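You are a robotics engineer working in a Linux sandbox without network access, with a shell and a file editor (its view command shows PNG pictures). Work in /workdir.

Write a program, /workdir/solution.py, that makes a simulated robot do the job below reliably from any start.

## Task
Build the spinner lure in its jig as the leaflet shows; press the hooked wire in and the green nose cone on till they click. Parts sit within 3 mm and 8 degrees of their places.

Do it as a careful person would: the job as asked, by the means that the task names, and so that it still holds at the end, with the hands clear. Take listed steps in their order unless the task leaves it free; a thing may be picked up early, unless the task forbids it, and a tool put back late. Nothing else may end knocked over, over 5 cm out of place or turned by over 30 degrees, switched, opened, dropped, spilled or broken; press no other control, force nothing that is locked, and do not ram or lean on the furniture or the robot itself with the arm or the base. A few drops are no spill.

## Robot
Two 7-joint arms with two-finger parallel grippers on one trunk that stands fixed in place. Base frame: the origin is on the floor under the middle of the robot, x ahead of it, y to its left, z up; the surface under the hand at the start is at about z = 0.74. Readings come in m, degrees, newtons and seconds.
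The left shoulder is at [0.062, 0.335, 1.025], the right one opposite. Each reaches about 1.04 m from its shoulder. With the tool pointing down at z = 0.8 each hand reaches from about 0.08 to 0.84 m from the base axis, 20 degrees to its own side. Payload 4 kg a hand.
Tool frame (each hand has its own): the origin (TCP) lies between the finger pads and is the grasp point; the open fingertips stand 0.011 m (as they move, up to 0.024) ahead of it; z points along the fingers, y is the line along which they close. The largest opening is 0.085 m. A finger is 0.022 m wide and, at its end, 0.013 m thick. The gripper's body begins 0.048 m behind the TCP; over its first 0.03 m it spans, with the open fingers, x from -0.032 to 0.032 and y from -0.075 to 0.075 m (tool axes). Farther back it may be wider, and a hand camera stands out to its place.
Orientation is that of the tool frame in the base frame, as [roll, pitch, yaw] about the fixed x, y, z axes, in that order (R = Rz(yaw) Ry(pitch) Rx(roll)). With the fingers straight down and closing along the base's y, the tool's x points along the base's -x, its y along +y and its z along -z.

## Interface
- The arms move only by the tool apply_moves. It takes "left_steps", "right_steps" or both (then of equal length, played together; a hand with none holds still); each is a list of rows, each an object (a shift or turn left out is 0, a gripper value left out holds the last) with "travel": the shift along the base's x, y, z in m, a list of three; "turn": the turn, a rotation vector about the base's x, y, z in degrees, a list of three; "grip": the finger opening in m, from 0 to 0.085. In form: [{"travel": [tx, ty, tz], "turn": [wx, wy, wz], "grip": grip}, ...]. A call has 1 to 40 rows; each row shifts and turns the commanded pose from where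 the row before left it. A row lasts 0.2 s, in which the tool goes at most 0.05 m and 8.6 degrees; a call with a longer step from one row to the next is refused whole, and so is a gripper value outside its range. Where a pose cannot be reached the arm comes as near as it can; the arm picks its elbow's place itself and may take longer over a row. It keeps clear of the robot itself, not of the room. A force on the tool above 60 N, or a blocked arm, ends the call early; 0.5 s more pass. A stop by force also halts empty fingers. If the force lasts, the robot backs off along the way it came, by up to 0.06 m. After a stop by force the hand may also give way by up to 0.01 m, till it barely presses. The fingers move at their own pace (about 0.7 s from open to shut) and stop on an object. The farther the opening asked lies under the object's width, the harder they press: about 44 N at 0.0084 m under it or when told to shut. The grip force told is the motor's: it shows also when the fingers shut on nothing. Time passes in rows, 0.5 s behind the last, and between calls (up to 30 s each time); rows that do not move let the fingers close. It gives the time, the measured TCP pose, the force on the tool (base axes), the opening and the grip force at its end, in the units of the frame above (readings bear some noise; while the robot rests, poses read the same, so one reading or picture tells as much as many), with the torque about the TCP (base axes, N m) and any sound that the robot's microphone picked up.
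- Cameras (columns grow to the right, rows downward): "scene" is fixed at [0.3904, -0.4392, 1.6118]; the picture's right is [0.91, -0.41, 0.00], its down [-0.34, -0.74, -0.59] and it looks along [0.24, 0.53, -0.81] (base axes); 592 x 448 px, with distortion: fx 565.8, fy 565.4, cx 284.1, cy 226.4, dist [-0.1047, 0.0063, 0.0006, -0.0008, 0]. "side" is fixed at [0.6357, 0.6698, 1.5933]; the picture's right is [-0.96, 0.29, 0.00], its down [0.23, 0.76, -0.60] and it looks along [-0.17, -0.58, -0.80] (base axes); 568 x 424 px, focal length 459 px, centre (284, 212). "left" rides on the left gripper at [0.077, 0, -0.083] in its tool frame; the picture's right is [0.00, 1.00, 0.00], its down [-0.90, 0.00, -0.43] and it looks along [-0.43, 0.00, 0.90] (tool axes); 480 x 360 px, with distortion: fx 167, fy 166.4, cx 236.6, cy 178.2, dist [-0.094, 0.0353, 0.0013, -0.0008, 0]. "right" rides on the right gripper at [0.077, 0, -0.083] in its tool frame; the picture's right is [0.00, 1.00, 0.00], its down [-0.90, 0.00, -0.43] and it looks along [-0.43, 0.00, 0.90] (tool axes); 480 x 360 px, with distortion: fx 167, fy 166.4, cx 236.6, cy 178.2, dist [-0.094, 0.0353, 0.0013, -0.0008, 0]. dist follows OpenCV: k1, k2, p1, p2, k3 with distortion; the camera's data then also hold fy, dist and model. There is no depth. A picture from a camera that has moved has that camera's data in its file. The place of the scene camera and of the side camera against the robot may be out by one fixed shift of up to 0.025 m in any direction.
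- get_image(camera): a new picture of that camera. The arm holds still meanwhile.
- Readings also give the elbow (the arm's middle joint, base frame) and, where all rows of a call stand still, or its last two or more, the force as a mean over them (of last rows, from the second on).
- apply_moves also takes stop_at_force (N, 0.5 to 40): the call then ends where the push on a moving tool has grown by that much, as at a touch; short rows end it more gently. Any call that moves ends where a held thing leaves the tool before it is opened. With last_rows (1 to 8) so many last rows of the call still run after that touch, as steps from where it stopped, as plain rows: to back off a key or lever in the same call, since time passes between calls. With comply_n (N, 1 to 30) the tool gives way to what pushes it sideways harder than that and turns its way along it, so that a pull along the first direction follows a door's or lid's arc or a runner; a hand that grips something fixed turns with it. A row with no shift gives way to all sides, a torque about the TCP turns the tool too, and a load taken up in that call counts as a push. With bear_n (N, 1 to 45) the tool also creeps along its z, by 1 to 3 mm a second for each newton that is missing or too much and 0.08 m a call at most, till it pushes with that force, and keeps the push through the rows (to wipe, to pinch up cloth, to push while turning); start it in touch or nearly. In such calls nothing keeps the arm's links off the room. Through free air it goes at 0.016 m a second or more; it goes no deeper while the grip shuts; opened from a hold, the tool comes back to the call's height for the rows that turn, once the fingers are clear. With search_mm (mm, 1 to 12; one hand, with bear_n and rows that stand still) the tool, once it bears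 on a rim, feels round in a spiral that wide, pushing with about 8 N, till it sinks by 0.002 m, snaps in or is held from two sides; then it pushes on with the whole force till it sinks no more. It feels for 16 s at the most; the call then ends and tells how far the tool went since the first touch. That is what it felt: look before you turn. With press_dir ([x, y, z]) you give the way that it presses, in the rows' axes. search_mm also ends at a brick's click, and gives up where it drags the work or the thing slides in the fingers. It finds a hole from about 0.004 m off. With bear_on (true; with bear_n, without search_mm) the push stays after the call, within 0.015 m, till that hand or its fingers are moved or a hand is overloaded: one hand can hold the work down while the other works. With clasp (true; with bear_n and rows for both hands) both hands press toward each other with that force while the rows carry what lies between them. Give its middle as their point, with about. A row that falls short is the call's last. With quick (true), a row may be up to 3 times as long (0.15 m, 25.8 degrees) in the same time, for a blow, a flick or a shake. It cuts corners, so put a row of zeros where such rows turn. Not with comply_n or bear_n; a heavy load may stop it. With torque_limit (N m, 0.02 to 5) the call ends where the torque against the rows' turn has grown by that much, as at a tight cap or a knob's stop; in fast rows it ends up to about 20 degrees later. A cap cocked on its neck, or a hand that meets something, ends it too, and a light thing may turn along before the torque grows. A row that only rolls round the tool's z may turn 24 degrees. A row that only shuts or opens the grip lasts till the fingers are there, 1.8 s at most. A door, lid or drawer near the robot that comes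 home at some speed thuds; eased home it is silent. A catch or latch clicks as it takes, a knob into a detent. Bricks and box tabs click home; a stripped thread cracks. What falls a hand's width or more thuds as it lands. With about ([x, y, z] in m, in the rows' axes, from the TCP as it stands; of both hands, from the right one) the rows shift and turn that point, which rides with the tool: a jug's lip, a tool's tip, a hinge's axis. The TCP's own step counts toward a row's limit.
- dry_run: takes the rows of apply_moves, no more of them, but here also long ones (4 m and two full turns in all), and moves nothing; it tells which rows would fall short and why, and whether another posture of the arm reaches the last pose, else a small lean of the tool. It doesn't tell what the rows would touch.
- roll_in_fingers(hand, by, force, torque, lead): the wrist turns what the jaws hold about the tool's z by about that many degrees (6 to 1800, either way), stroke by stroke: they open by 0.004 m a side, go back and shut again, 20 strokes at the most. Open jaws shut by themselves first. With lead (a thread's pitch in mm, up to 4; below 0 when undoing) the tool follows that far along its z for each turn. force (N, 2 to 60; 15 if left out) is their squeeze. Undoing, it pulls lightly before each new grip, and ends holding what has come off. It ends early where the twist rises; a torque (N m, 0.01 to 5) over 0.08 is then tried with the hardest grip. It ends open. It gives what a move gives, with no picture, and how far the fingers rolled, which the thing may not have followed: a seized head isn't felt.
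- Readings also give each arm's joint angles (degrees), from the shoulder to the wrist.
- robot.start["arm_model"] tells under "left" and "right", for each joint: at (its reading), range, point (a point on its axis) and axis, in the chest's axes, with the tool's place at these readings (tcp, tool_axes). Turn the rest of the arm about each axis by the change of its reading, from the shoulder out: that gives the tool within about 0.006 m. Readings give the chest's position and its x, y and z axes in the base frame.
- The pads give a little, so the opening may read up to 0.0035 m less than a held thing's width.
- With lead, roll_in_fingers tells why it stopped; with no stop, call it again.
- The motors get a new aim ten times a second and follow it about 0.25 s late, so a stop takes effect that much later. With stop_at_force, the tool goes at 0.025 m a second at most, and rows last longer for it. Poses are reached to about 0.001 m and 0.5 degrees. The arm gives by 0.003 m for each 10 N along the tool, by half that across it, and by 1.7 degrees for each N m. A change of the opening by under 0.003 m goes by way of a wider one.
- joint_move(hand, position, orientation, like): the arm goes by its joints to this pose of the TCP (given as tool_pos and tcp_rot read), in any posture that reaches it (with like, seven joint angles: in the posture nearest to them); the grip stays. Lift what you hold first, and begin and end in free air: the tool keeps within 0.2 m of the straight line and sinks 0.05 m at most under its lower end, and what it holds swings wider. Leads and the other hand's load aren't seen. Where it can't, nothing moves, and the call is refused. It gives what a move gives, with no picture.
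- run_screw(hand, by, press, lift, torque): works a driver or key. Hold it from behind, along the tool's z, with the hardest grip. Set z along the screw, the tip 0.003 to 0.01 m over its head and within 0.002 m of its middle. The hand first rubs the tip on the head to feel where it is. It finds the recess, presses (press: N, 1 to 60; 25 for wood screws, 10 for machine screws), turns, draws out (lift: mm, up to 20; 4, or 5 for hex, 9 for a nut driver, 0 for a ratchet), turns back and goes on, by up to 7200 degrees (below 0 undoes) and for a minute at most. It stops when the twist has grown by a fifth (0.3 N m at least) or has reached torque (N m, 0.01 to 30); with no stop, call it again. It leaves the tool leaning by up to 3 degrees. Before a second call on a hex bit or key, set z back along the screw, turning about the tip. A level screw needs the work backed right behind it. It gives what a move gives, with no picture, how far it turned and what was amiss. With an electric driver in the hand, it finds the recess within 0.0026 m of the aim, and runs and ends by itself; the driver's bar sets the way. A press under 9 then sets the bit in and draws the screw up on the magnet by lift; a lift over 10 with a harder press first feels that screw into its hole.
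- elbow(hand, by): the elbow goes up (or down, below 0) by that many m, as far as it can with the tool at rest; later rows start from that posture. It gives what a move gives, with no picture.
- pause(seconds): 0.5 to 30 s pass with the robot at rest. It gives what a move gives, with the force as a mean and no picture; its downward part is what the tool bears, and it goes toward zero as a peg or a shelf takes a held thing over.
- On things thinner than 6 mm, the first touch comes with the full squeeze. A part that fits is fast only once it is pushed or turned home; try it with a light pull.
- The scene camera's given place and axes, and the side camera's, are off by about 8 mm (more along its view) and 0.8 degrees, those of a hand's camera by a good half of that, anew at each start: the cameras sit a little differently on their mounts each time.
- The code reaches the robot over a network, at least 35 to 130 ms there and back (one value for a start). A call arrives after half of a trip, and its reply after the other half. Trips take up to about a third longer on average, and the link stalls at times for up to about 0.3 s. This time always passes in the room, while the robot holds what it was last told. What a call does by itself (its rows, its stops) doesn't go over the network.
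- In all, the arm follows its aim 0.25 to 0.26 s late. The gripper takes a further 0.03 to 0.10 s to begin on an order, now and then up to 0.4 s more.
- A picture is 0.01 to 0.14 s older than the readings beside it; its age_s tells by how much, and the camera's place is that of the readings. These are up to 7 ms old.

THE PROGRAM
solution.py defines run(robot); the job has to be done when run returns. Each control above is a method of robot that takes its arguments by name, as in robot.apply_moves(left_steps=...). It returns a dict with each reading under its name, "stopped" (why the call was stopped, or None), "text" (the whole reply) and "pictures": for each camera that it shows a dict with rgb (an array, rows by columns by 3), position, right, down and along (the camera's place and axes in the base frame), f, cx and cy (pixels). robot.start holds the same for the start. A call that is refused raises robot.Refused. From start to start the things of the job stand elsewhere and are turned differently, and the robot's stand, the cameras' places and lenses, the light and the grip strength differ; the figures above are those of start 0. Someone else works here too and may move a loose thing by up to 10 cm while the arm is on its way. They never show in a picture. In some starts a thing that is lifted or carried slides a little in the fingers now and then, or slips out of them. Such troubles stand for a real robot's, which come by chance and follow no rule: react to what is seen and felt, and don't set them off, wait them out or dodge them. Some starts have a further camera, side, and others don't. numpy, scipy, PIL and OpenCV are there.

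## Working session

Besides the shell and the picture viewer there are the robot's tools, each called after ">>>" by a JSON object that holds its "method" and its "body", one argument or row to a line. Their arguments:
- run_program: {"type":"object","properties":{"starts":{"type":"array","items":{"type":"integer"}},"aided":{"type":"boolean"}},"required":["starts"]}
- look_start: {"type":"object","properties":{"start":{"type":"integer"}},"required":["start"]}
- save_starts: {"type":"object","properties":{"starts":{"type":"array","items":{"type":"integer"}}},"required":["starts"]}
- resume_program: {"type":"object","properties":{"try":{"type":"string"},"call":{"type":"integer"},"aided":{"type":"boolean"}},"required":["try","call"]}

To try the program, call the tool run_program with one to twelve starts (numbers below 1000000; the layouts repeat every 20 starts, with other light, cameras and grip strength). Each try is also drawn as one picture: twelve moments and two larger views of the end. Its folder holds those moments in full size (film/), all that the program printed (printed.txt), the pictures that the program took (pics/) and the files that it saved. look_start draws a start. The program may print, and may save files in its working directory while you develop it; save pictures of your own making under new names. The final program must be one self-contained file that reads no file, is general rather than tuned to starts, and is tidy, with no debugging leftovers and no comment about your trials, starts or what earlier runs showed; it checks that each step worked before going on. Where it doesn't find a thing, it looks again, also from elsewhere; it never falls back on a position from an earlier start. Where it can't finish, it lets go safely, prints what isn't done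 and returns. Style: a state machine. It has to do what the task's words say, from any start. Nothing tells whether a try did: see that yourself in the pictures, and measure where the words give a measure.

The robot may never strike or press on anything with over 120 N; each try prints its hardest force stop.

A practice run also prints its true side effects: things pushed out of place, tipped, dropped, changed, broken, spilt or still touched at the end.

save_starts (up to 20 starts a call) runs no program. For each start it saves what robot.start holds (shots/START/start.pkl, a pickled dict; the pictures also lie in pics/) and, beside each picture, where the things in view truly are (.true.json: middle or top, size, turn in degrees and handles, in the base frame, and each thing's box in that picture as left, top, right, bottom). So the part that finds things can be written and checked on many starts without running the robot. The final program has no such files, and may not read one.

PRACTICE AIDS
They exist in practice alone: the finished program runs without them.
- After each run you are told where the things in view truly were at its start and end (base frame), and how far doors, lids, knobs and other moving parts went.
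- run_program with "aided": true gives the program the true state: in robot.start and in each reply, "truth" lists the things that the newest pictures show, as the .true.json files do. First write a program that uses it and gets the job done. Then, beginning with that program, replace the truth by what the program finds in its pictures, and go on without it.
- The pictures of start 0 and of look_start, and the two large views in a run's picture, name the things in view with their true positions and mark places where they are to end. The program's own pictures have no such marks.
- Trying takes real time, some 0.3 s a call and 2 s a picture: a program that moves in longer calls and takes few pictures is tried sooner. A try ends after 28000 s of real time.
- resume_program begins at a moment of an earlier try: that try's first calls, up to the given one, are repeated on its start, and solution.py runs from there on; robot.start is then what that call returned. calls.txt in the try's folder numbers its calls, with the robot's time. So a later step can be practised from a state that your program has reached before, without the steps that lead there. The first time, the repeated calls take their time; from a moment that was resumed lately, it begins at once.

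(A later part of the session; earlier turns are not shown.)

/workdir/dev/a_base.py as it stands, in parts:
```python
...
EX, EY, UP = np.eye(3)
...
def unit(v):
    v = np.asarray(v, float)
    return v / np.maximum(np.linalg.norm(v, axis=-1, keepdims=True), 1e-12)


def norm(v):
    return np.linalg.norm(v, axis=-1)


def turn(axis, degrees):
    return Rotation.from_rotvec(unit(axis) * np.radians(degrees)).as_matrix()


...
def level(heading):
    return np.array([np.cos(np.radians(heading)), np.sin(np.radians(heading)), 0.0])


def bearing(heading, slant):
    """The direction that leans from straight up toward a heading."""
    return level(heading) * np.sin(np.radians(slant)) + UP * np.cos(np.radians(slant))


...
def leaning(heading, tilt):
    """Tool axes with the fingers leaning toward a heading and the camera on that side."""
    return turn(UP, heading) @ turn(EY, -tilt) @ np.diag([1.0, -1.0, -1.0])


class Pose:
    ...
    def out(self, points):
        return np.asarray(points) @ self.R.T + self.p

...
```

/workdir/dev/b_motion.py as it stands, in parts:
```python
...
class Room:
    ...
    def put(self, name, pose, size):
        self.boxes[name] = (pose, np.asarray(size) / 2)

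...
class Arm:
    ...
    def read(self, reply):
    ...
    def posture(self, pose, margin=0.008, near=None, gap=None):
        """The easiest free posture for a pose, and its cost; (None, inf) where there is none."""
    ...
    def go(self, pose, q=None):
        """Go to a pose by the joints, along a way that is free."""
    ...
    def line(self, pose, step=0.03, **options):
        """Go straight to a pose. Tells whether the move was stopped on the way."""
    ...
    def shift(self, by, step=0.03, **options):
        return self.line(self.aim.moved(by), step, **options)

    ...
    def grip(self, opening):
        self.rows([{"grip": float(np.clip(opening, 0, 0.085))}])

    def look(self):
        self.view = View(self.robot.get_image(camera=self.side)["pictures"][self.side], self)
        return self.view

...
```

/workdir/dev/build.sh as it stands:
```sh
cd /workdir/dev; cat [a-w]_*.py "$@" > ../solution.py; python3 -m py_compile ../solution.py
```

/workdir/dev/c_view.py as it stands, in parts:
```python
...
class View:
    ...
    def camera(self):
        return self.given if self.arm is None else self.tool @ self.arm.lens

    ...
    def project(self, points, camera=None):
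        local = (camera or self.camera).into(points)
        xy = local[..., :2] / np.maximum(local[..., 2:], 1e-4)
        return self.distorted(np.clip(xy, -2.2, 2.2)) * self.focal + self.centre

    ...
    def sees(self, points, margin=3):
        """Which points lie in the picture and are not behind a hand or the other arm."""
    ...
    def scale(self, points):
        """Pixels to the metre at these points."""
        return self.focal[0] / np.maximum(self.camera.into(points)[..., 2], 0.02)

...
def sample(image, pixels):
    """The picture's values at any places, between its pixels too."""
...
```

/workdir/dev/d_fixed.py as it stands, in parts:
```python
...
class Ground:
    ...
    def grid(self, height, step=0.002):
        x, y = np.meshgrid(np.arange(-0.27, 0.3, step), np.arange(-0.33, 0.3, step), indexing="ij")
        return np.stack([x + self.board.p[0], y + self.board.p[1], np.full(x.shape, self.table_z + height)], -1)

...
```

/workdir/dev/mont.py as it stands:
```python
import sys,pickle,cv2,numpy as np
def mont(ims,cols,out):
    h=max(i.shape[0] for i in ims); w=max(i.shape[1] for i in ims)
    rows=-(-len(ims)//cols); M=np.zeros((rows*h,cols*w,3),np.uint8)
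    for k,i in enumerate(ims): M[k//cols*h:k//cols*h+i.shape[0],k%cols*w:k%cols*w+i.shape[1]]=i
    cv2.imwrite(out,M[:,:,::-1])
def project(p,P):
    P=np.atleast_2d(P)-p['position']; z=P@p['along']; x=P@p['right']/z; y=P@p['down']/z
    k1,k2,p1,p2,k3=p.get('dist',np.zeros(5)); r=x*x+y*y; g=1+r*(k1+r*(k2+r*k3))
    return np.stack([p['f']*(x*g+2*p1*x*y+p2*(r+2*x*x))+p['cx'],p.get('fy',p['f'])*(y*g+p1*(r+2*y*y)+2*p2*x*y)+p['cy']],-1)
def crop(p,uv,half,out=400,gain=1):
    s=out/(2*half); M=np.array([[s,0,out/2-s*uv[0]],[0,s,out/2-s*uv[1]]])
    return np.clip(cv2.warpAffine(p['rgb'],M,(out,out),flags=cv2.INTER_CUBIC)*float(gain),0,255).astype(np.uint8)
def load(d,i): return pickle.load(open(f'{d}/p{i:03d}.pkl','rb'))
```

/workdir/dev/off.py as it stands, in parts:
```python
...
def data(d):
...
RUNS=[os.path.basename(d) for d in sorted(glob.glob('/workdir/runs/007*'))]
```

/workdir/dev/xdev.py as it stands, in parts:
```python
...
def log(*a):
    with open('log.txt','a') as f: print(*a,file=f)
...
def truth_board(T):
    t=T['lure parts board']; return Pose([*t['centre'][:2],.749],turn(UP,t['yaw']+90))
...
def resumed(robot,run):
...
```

View /workdir/v/a.png

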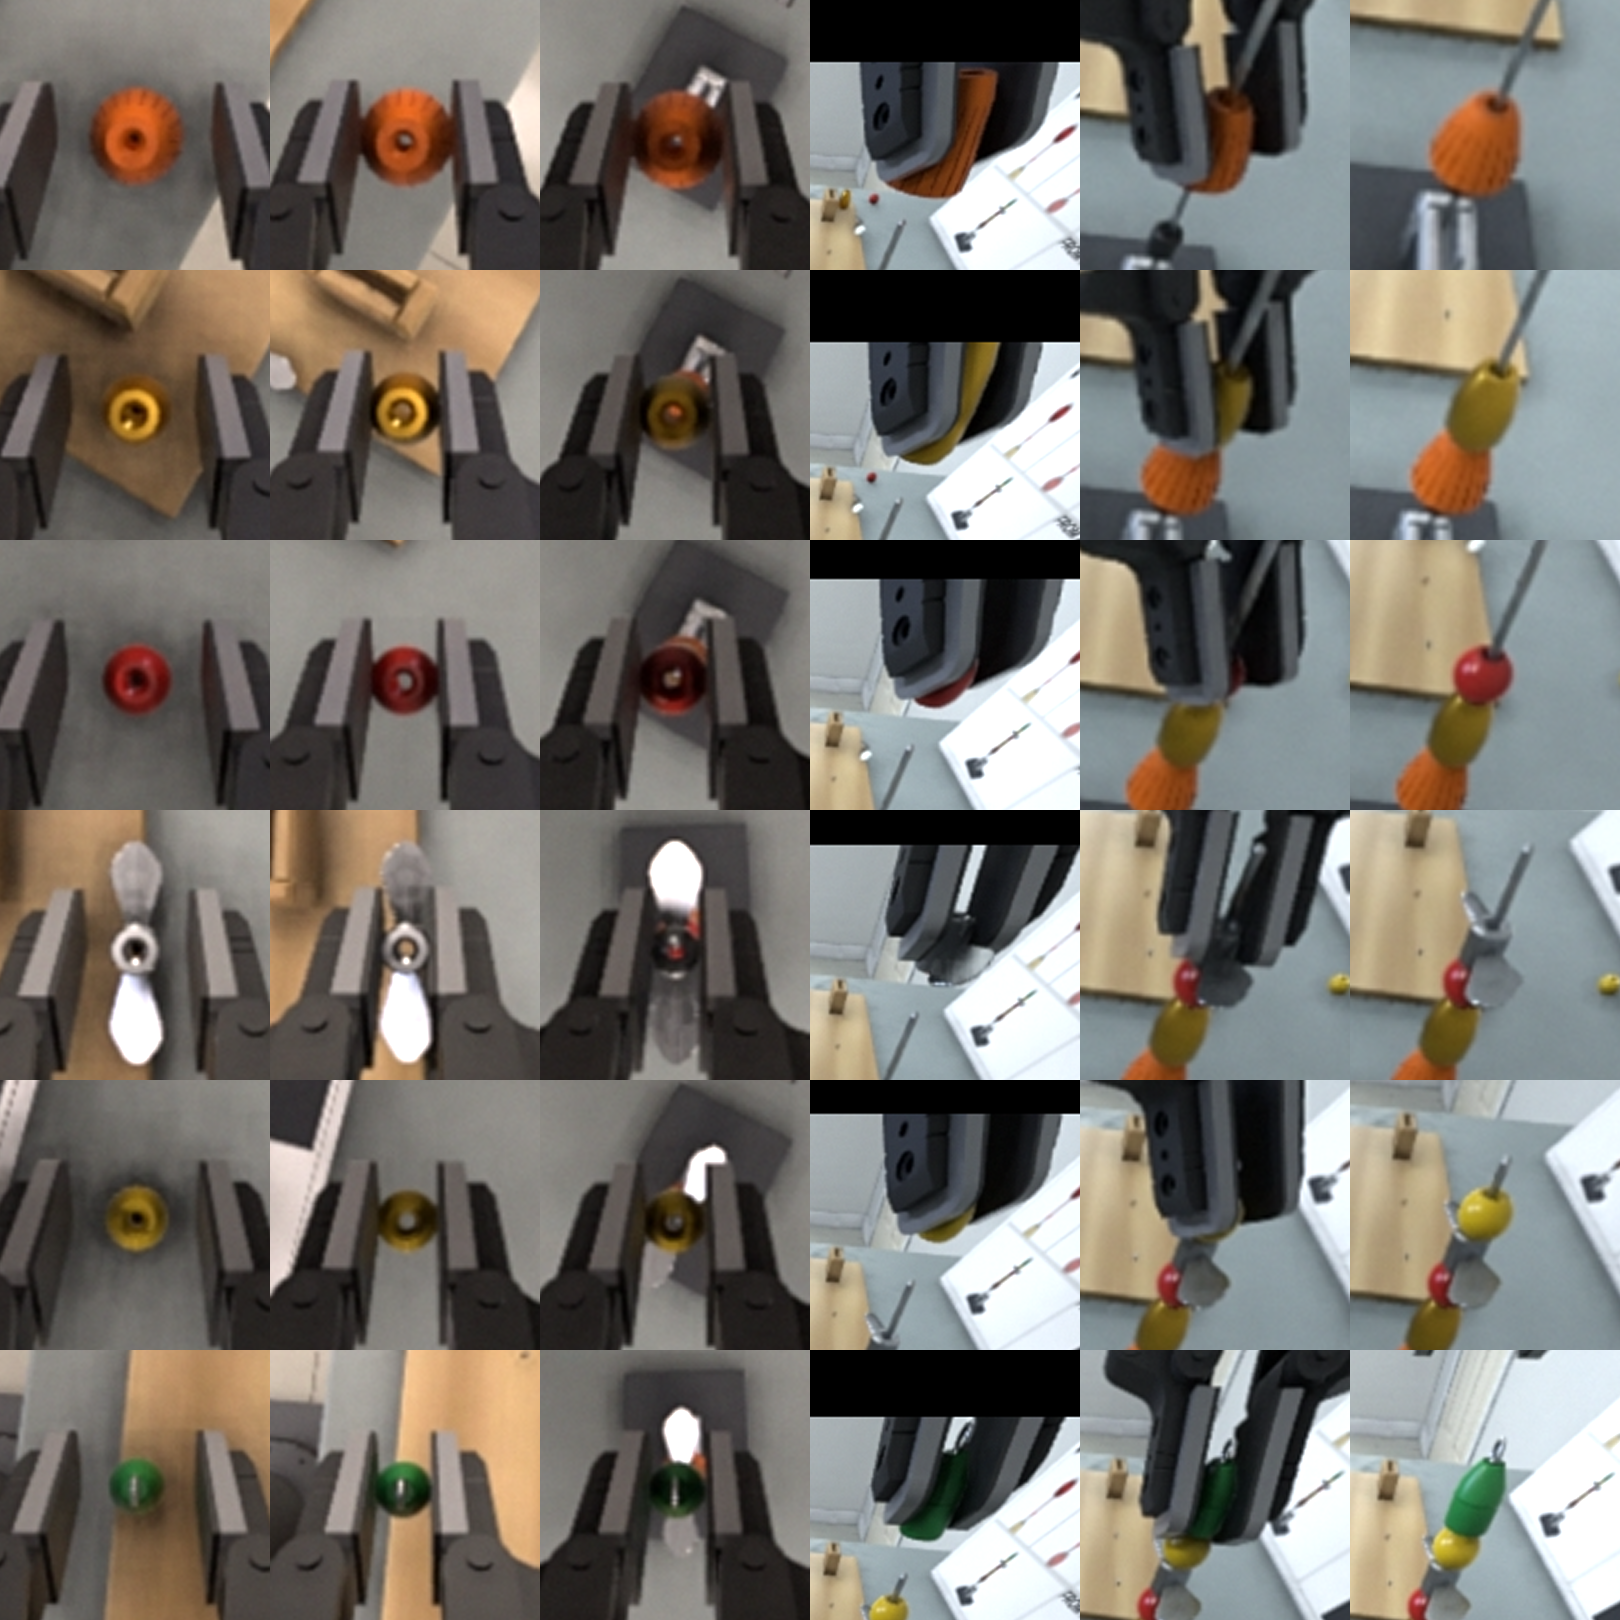

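```bash
cd /workdir/dev
cat > /tmp/t.py <<'E'
exec(open('off.py').read())
V=data('009_start22'); ims=[]
A=np.array([.408,-.253,0])
for v in V[-4:]:
    print(v.tag,v.cam,v.camera.p-A)
    s=unit(np.cross(UP,v.camera.p-A)); Z,U=np.meshgrid(np.arange(.965,.80,-.000125),np.arange(-.03,.03,.000125),indexing='ij')
    G=A+U[...,None]*s+Z[...,None]*UP
    im=cv2.remap(v.rgb,v.project(G).astype(np.float32),None,cv2.INTER_CUBIC); im=np.clip(im*1.4,0,255).astype(np.uint8).copy()
    for z in range(800,965,10): y=(965-z)*8; cv2.line(im,(0,y),(30,y),(255,0,0)); cv2.putText(im,str(z),(0,y),0,.4,(255,0,0))
    for u in range(-25,26,5): cv2.line(im,(240+u*8,0),(240+u*8,15),(255,0,0))
    ims.append(im)
mont(ims,4,'../v/a.png')
E
time python3 /tmp/t.py
```

```text
nose cone:over right [-0.0481 -0.1312  0.9872]
nose cone:seated right [-0.0483 -0.131   0.9874]
nose cone:left left [-0.007   0.0233  1.0433]
nose cone:left right [-0.0481 -0.1312  0.9871]
real	0m2.671s
user	0m1.793s
sys	0m1.103s
```

View /workdir/v/a.png

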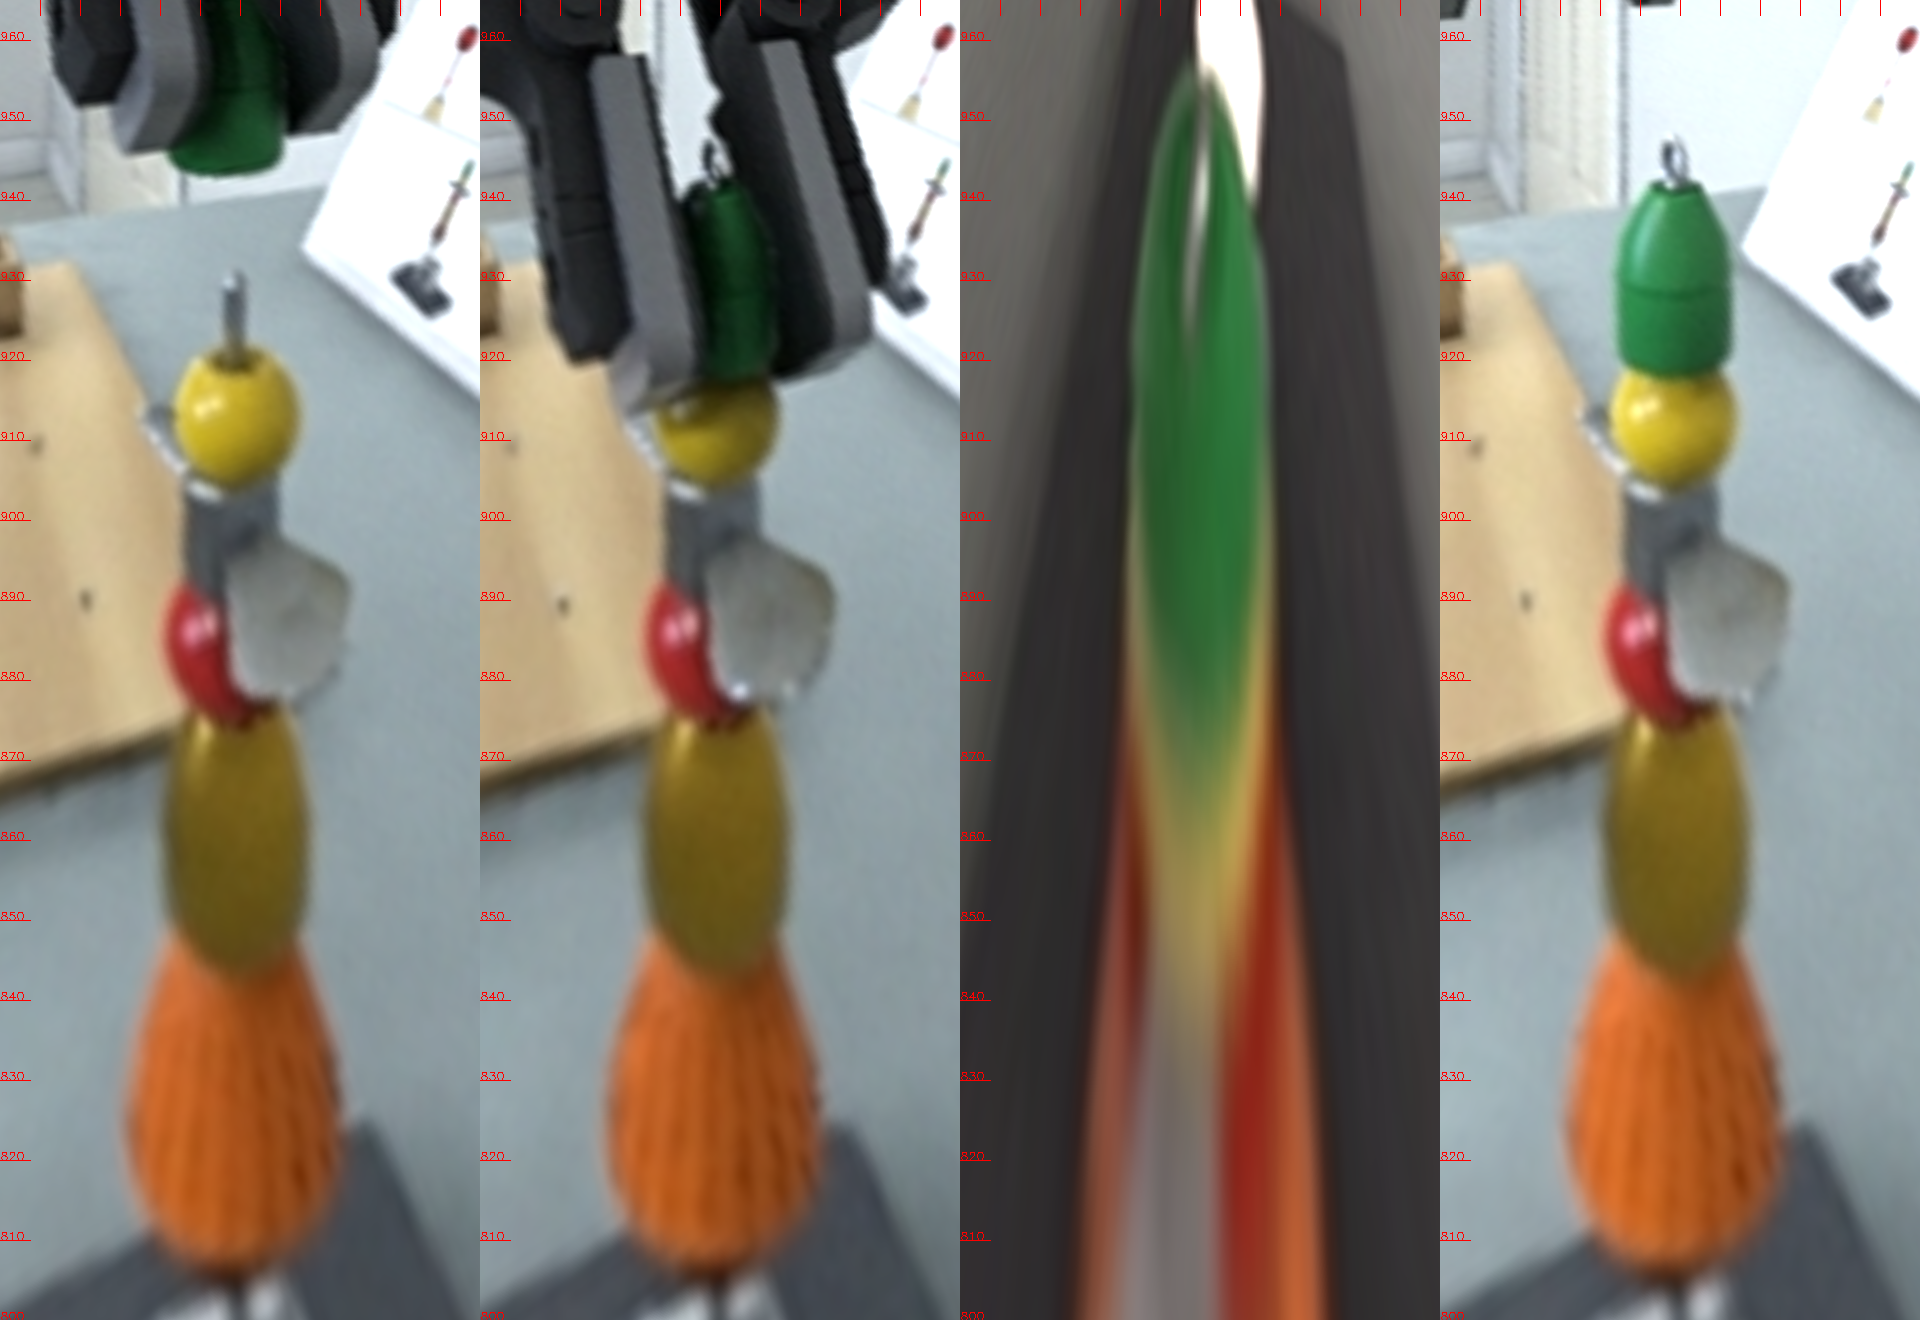

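```bash
cd /workdir/dev; tail -1 ../runs/009_start22/calls.txt; cat > e7.py <<'E'
def run(robot):
    spy,room,L,R=resumed(robot,'008_start22'); T=spy.truth
    A=np.array([.408,-.253,0]); room.put('wire',Pose([*A[:2],.85]),[.03,.06,.2])
    L.grip(.085); L.shift([0,.1,.05]); spy.tag='end'
    for a,hs in ((R,(-90,-60,-120,-150,-30)),(L,(90,60,30,120,150))):
        for hd in hs:
            for z in (.86,.91):
                done=False
                for sl in (90,80,70,60):
                    for off in (-20,-10,0,-30,10):
                        tilt=sl+25.5+off
                        axes=leaning(hd+180,tilt); P=Pose(A+z*UP+.14*bearing(hd,sl)-axes@a.lens.p,axes)
                        q,c=a.posture(P,.008,a.q)
                        if q is not None:
                            try: a.go(P,q); a.look(); log(a.side,hd,z,sl,off); done=True
                            except Trouble as e: log(e)
                            break
                    if done: break
        if a is R: R.go(Pose([0.36,-0.56,0.98],leaning(70,20)))
E
sh build.sh xdev.py e7.py
```

```text
405 464.5 s get_image
```

>>> {"method": "resume_program", "body": {
  "try": "009_start22",
  "call": 293,
  "aided": true
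}}

```text
start 22: the program ran to its end; ended at 439 s after 50 calls; force stops 0; side effects: none; picture: runs/010_start22/film.png
truly, at the start (base frame, m): lure skirt middle [0.405, 0.281, 0.753], turned -21.0 degrees; brass lure body middle [0.463, 0.193, 0.763], turned 112.0 degrees; red bead middle [0.523, 0.246, 0.747], turned -123.0 degrees; lure propeller middle [0.482, 0.122, 0.756], turned 89.0 degrees; yellow bead middle [0.586, -0.055, 0.746], turned 74.0 degrees; hooked wire middle [0.385, 0.015, 0.752], turned -145.0 degrees; nose cone middle [0.271, 0.119, 0.763], turned -86.0 degrees; lure jig middle [0.41, -0.265, 0.766], turned -90.0 degrees; lure parts board middle [0.374, 0.059, 0.761], turned -90.0 degrees; lure leaflet middle [0.715, -0.009, 0.873], turned -88.0 degrees
truly, at the end (base frame, m): lure skirt middle [0.408, -0.253, 0.837], turned 73.0 degrees; brass lure body middle [0.408, -0.253, 0.864], turned -159.0 degrees; red bead middle [0.408, -0.253, 0.886], turned -33.0 degrees; lure propeller middle [0.408, -0.253, 0.9], turned -86.0 degrees; yellow bead middle [0.586, -0.055, 0.746], turned 74.0 degrees; hooked wire middle [0.408, -0.264, 0.843], turned -87.0 degrees; nose cone middle [0.27, 0.12, 0.763], turned -86.0 degrees; lure jig middle [0.409, -0.266, 0.766], turned -88.0 degrees; yellow beaded hook middle [0.327, -0.558, 0.756], turned -82.0 degrees; blue beaded hook middle [0.413, -0.576, 0.756], turned -96.0 degrees; yellow rig braid middle [0.341, -0.663, 0.75]; blue rig braid middle [0.421, -0.678, 0.75]; red beaded hook middle [0.509, -0.562, 0.756], turned -76.0 degrees; rig parts board middle [0.42, -0.675, 0.747], turned -90.0 degrees; yellow lead weight middle [0.346, -0.747, 0.757],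 turned -104.0 degrees; red rig braid middle [0.508, -0.669, 0.75]
```

```bash
cd /workdir/dev; cat ../runs/010_start22/log.txt | cut -c1-100 | tr '\n' ';'; cat > /tmp/t.py <<'E'
exec(open('off.py').read())
V=data('010_start22'); ims=[]
A=np.array([.408,-.253,0])
for v in V[2:][:16:2]:
    print(v.tag,v.cam,v.camera.p-A)
    s=unit(np.cross(UP,v.camera.p-A)); Z,U=np.meshgrid(np.arange(.935,.80,-.000125),np.arange(-.03,.03,.000125),indexing='ij')
    G=A+U[...,None]*s+Z[...,None]*UP
    im=cv2.remap(v.rgb,v.project(G).astype(np.float32),None,cv2.INTER_CUBIC); im=np.clip(im*1.2,0,255).astype(np.uint8).copy()
    for z in range(800,935,10): y=(935-z)*8; cv2.line(im,(0,y),(30,y),(255,0,0)); cv2.putText(im,str(z),(0,y),0,.4,(255,0,0))
    for u in range(-25,26,5): cv2.line(im,(240+u*8,0),(240+u*8,15),(255,0,0))
    ims.append(im)
mont(ims[:4],4,'../v/a.png')
E
time python3 /tmp/t.py
```

```text
['stopped', 'text', 'time', 'left_tool_pos', 'left_tcp_rot', 'left_wrist_force', 'left_wrist_torque';right -90 0.86 60 -20;right -90 0.91 80 -20;right -60 0.86 60 -20;right -60 0.91 80 -20;right -120 0.86 60 -20;right -120 0.91 80 -20;right -30 0.86 60 -30;right -30 0.91 60 -30;left 90 0.86 60 -20;left 90 0.91 80 -30;left 60 0.86 60 -20;left 60 0.91 80 -30;left 120 0.86 60 -20;left 120 0.91 80 -30;left 150 0.86 60 -20;left 150 0.91 70 0;end right [ 0.0003 -0.1213  0.9296]
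end right [ 0.0602 -0.1046  0.9306]
end right [-0.0607 -0.1048  0.93  ]
end right [ 0.1055 -0.0605  0.929 ]
end left [0.0001 0.1211 0.9303]
end left [0.0615 0.1052 0.9296]
end left [-0.0601  0.1058  0.93  ]
end left [-0.1051  0.061   0.9305]
real	0m2.597s
user	0m2.038s
sys	0m0.715s
```

View /workdir/v/a.png

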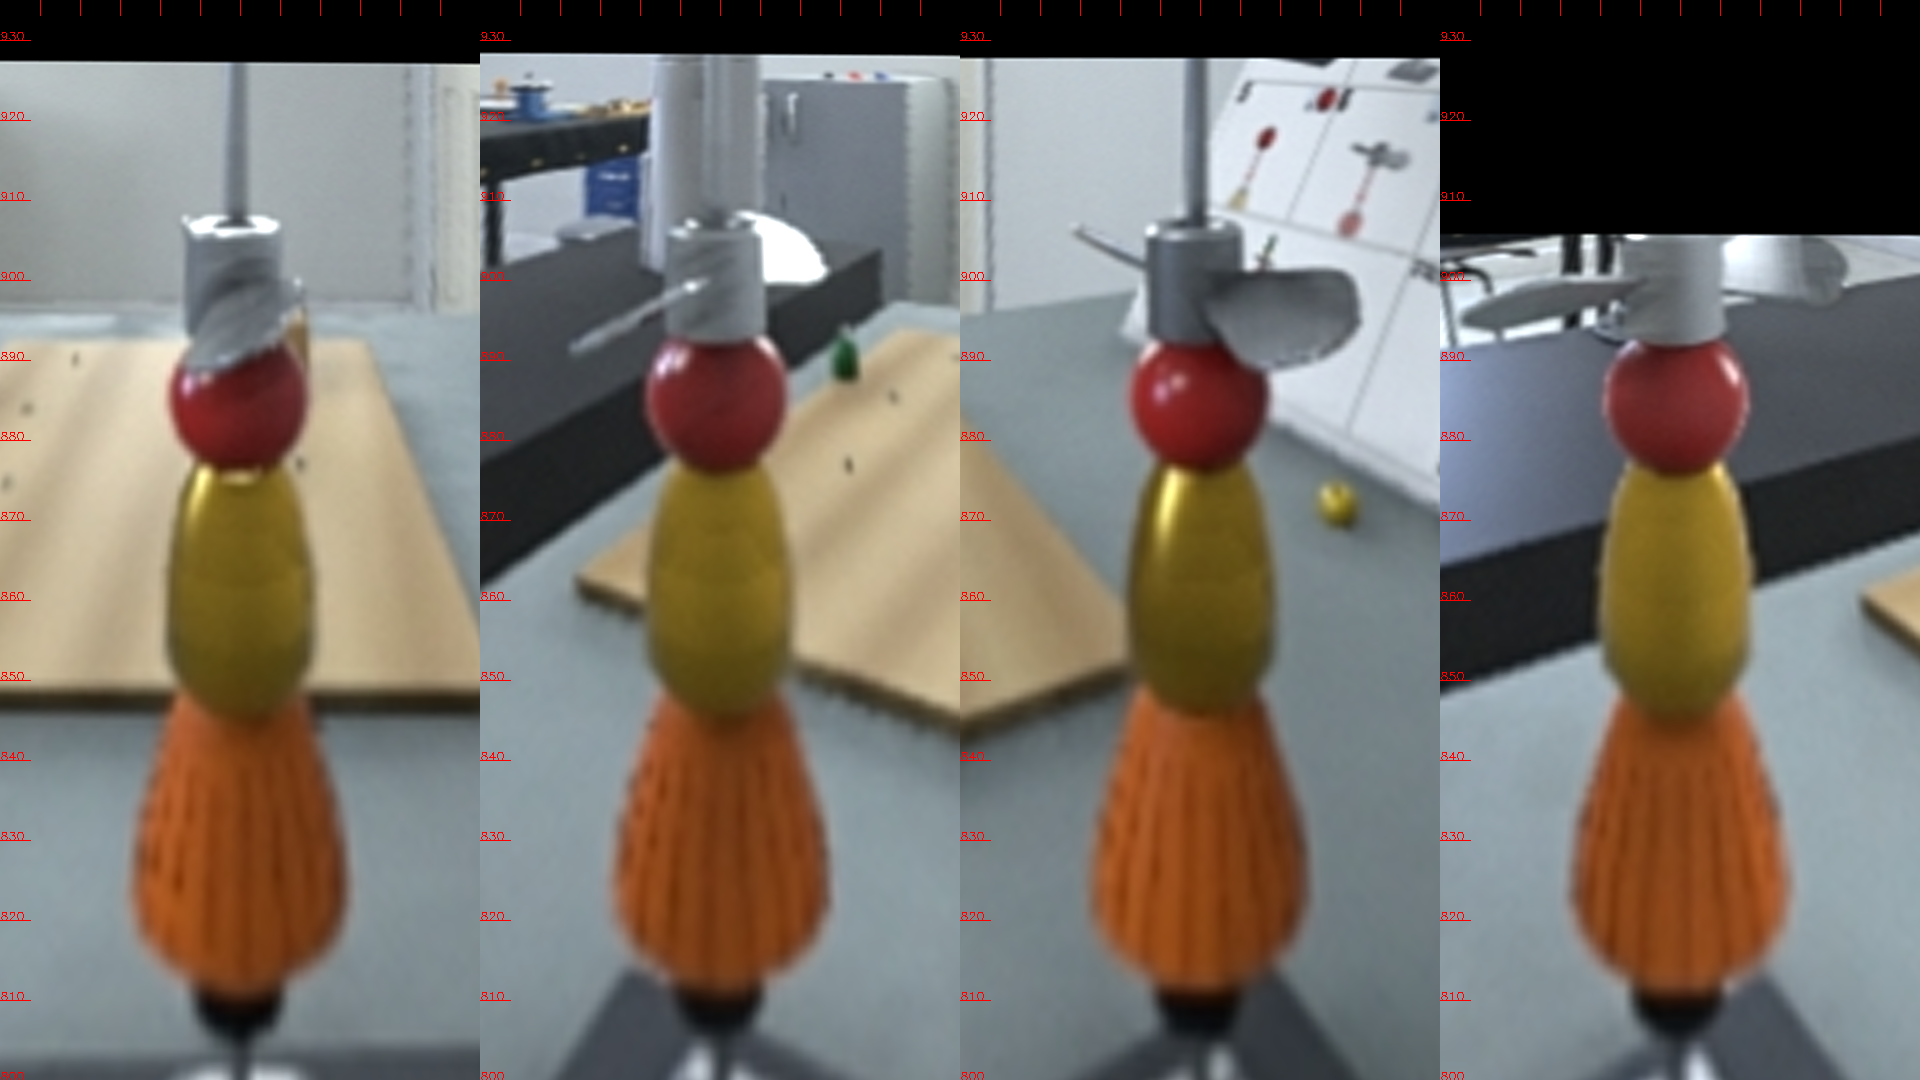

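```bash
cd /workdir/dev; cat > /tmp/t.py <<'E'
exec(open('off.py').read())
V=data('010_start22'); ims=[]
P=Pose([.4078,-.253,.900],turn(UP,-86))
def rect(v,P,sgn,pitch):
    W,U=np.meshgrid(np.arange(.012,-.012,-.0001),np.arange(-.002,.032,.0001),indexing='ij')
    G=P.out(np.stack([U*sgn,W*sgn*np.cos(np.radians(pitch)),W*np.sin(np.radians(pitch))],-1))
    im=cv2.remap(v.rgb,v.project(G).astype(np.float32),None,cv2.INTER_CUBIC); im=np.clip(im*1.1,0,255).astype(np.uint8).copy()
    for u in range(0,31,5):
        for w in range(-10,11,5): cv2.circle(im,(20+u*10,120-w*10),1,(255,0,0))
    return im
for v in V[2:]:
    for sgn in (1,-1):
        n=P.R@np.array([0,-sgn*np.sin(.6),np.cos(.6)]); c=unit(v.camera.p-P.p)
        if n@c>.5 and (c@P.x)*sgn>-.3: ims.append(rect(v,P,sgn,35))
for d in RUNS:
    for v in data(d):
        t=v.truth['lure propeller']
        if v.tag=='lure propeller' and t['tilt']==0 and len(ims)<25: ims.append(rect(v,Pose(t['centre'],turn(UP,t['yaw'])),1,35))
mont(ims,5,'../v/a.png')
# colours
import matplotlib; matplotlib.use('Agg'); import matplotlib.pyplot as plt
fig,ax=plt.subplots(1,2,figsize=(16,7))
col={'lure skirt':'orange','brass lure body':'brown','red bead':'red','yellow bead':'y','nose cone':'g','wood':'k','table':'b'}
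for d in RUNS+['009_start22']:
    for v in data(d)[2::2]:
        T=v.truth; B=truth_board(T)
        for n in col:
            if n=='wood': c=B.out([0,-.05,0])
            elif n=='table': c=B.out([0,-.2,-.009])
            else: c=np.array(T[n]['centre'])
            if not v.sees(c[None],8)[0] or norm(c-v.camera.p)>.33: continue
            r=.004*v.scale(c); uv=v.project(c)+r*level(0)[:2]*0+r*np.array([level(a)[:2] for a in range(0,360,30)])
            rgb=np.median(sample(v.rgb,uv),0); h,s,val=cv2.cvtColor((rgb/255).astype(np.float32)[None,None],cv2.COLOR_RGB2HSV)[0,0]
            ax[0].plot((h+60)%360-60,s,'.',color=col[n]); ax[1].plot((h+60)%360-60,val,'.',color=col[n])
ax[0].grid(); ax[1].grid(); plt.tight_layout(); plt.savefig('../v/b.png')
E
time python3 /tmp/t.py
```

```text
Traceback (most recent call last):
  File "/tmp/t.py", line 21, in <module>
    import matplotlib; matplotlib.use('Agg'); import matplotlib.pyplot as plt
    ^^^^^^^^^^^^^^^^^
ModuleNotFoundError: No module named 'matplotlib'

real	0m1.561s
user	0m1.397s
sys	0m0.255s
```

View /workdir/v/a.png

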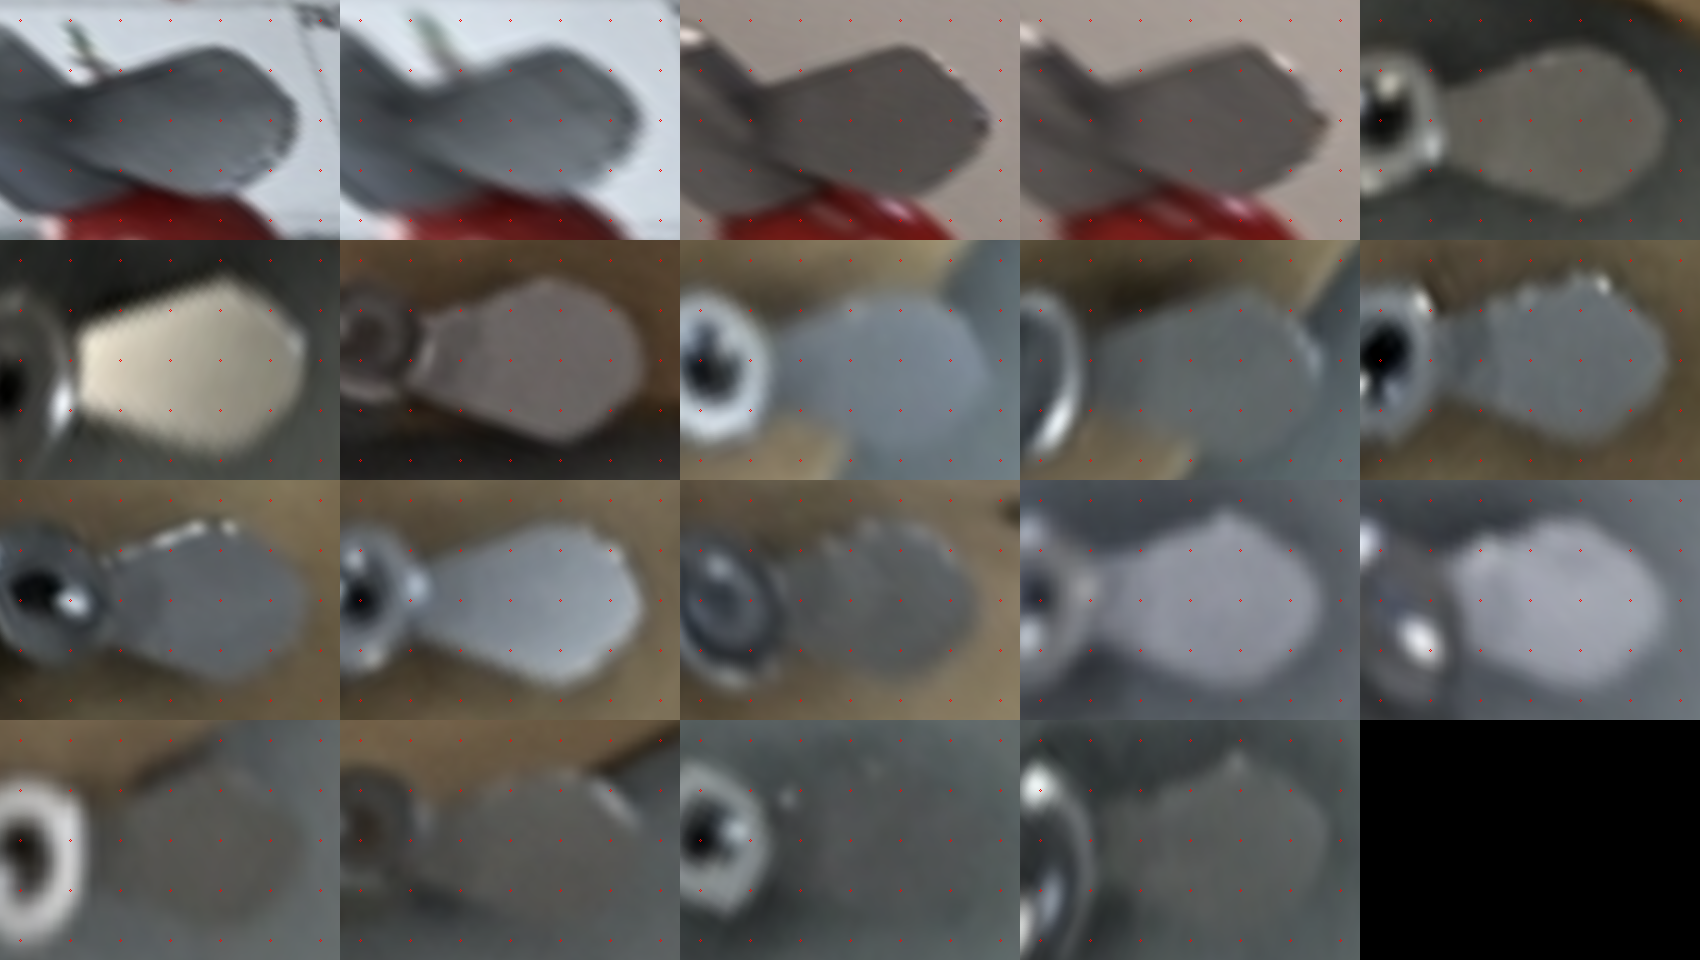

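```bash
cd /workdir/dev; cat > /tmp/t.py <<'E'
exec(open('off.py').read())
col=['lure skirt','brass lure body','red bead','yellow bead','nose cone','wood','table']
for d in RUNS+['009_start22']:
    S={n:[] for n in col}
    for v in data(d):
        if v.cam!='left': continue
        T=v.truth; B=truth_board(T)
        for n in col:
            if n=='wood': c=B.out([0,-.05,0])
            elif n=='table': c=B.out([0,-.2,-.009])
            elif n not in T: continue
            else: c=np.array(T[n]['centre'])
            if not v.sees(c[None],8)[0] or norm(c-v.camera.p)>.33: continue
            r=.005*v.scale(c); uv=v.project(c)+r*np.array([level(a)[:2] for a in range(0,360,30)])
            rgb=np.median(sample(v.rgb,uv),0); h,s,val=cv2.cvtColor((rgb/255).astype(np.float32)[None,None],cv2.COLOR_RGB2HSV)[0,0]
            S[n].append([(h+60)%360-60,s*100,val*100])
    print(d[-2:],' | '.join('%s h%d..%d s%d..%d v%d'%(n.split()[0][:5] if n!='lure skirt' else 'skirt',*np.percentile(np.array(S[n])[:,0],[5,95]),*np.percentile(np.array(S[n])[:,1],[5,95]),np.median(np.array(S[n])[:,2])) for n in col))
E
time python3 /tmp/t.py
```

```text
20 skirt h21..23 s83..89 v45 | brass h36..39 s81..93 v30 | red h2..4 s64..80 v35 | yello h45..47 s76..85 v46 | nose h125..129 s51..61 v30 | wood h34..35 s42..47 v41 | table h90..112 s5..6 v35
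22 skirt h20..21 s84..89 v49 | brass h33..38 s74..93 v28 | red h2..3 s73..79 v37 | yello h43..44 s77..83 v48 | nose h110..123 s44..56 v25 | wood h29..30 s45..49 v43 | table h47..61 s4..4 v34
23 skirt h22..24 s78..84 v59 | brass h45..47 s69..79 v33 | red h0..0 s66..73 v47 | yello h50..52 s61..80 v49 | nose h136..145 s51..62 v31 | wood h37..38 s31..36 v52 | table h194..197 s15..16 v47
25 skirt h22..23 s82..89 v44 | brass h43..45 s75..83 v27 | red h1..2 s70..75 v38 | yello h47..49 s74..82 v43 | nose h116..129 s48..58 v28 | wood h35..36 s39..42 v41 | table h178..184 s8..9 v29
27 skirt h23..24 s79..85 v47 | brass h45..47 s72..80 v28 | red h1..4 s65..79 v37 | yello h48..50 s68..85 v47 | nose h132..142 s55..62 v27 | wood h37..39 s31..37 v42 | table h192..196 s14..15 v39
28 skirt h21..23 s74..83 v58 | brass h41..45 s69..78 v38 | red h0..1 s64..73 v45 | yello h46..50 s66..82 v58 | nose h137..143 s44..59 v35 | wood h36..37 s36..38 v50 | table h191..193 s12..12 v46
29 skirt h20..22 s83..89 v47 | brass h36..41 s78..89 v32 | red h1..3 s69..82 v37 | yello h45..46 s75..86 v47 | nose h133..142 s49..58 v22 | wood h29..31 s40..44 v42 | table h205..211 s5..6 v35
31 skirt h22..23 s74..80 v57 | brass h41..44 s72..80 v34 | red h0..3 s58..73 v41 | yello h49..52 s71..76 v51 | nose h115..137 s39..55 v31 | wood h35..37 s31..36 v48 | table h199..202 s16..17 v41
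34 skirt h23..24 s76..83 v49 | brass h43..47 s69..80 v35 | red h0..1 s65..73 v45 | yello h51..52 s70..79 v55 | nose h125..138 s47..63 v35 | wood h38..40 s35..37 v50 | table h188..191 s13..14 v46
36 skirt h19..22 s72..82 v53 | brass h40..42 s73..80 v33 | red h0..0 s59..62 v37 | yello h44..48 s69..81 v58 | nose h110..134 s33..55 v35 | wood h27..33 s24..38 v57 | table h197..206 s9..11 v44
38 skirt h22..23 s80..90 v43 | brass h41..44 s74..85 v27 | red h0..2 s62..78 v37 | yello h45..48 s75..87 v41 | nose h100..124 s39..52 v25 | wood h32..34 s34..42 v42 | table h172..189 s6..7 v37
39 skirt h21..23 s77..85 v57 | brass h37..41 s77..88 v37 | red h0..2 s68..75 v44 | yello h47..49 s75..85 v57 | nose h133..135 s46..59 v30 | wood h36..37 s36..40 v51 | table h22..187 s4..79 v38
22 skirt h2..40 s30..85 v37 | brass h2..44 s37..87 v34 | red h1..102 s23..81 v29 | yello h39..125 s52..91 v26 | nose h107..126 s48..54 v26 | wood h29..30 s47..49 v48 | table h37..48 s4..5 v38
real	0m2.067s
user	0m2.102s
sys	0m0.168s
```

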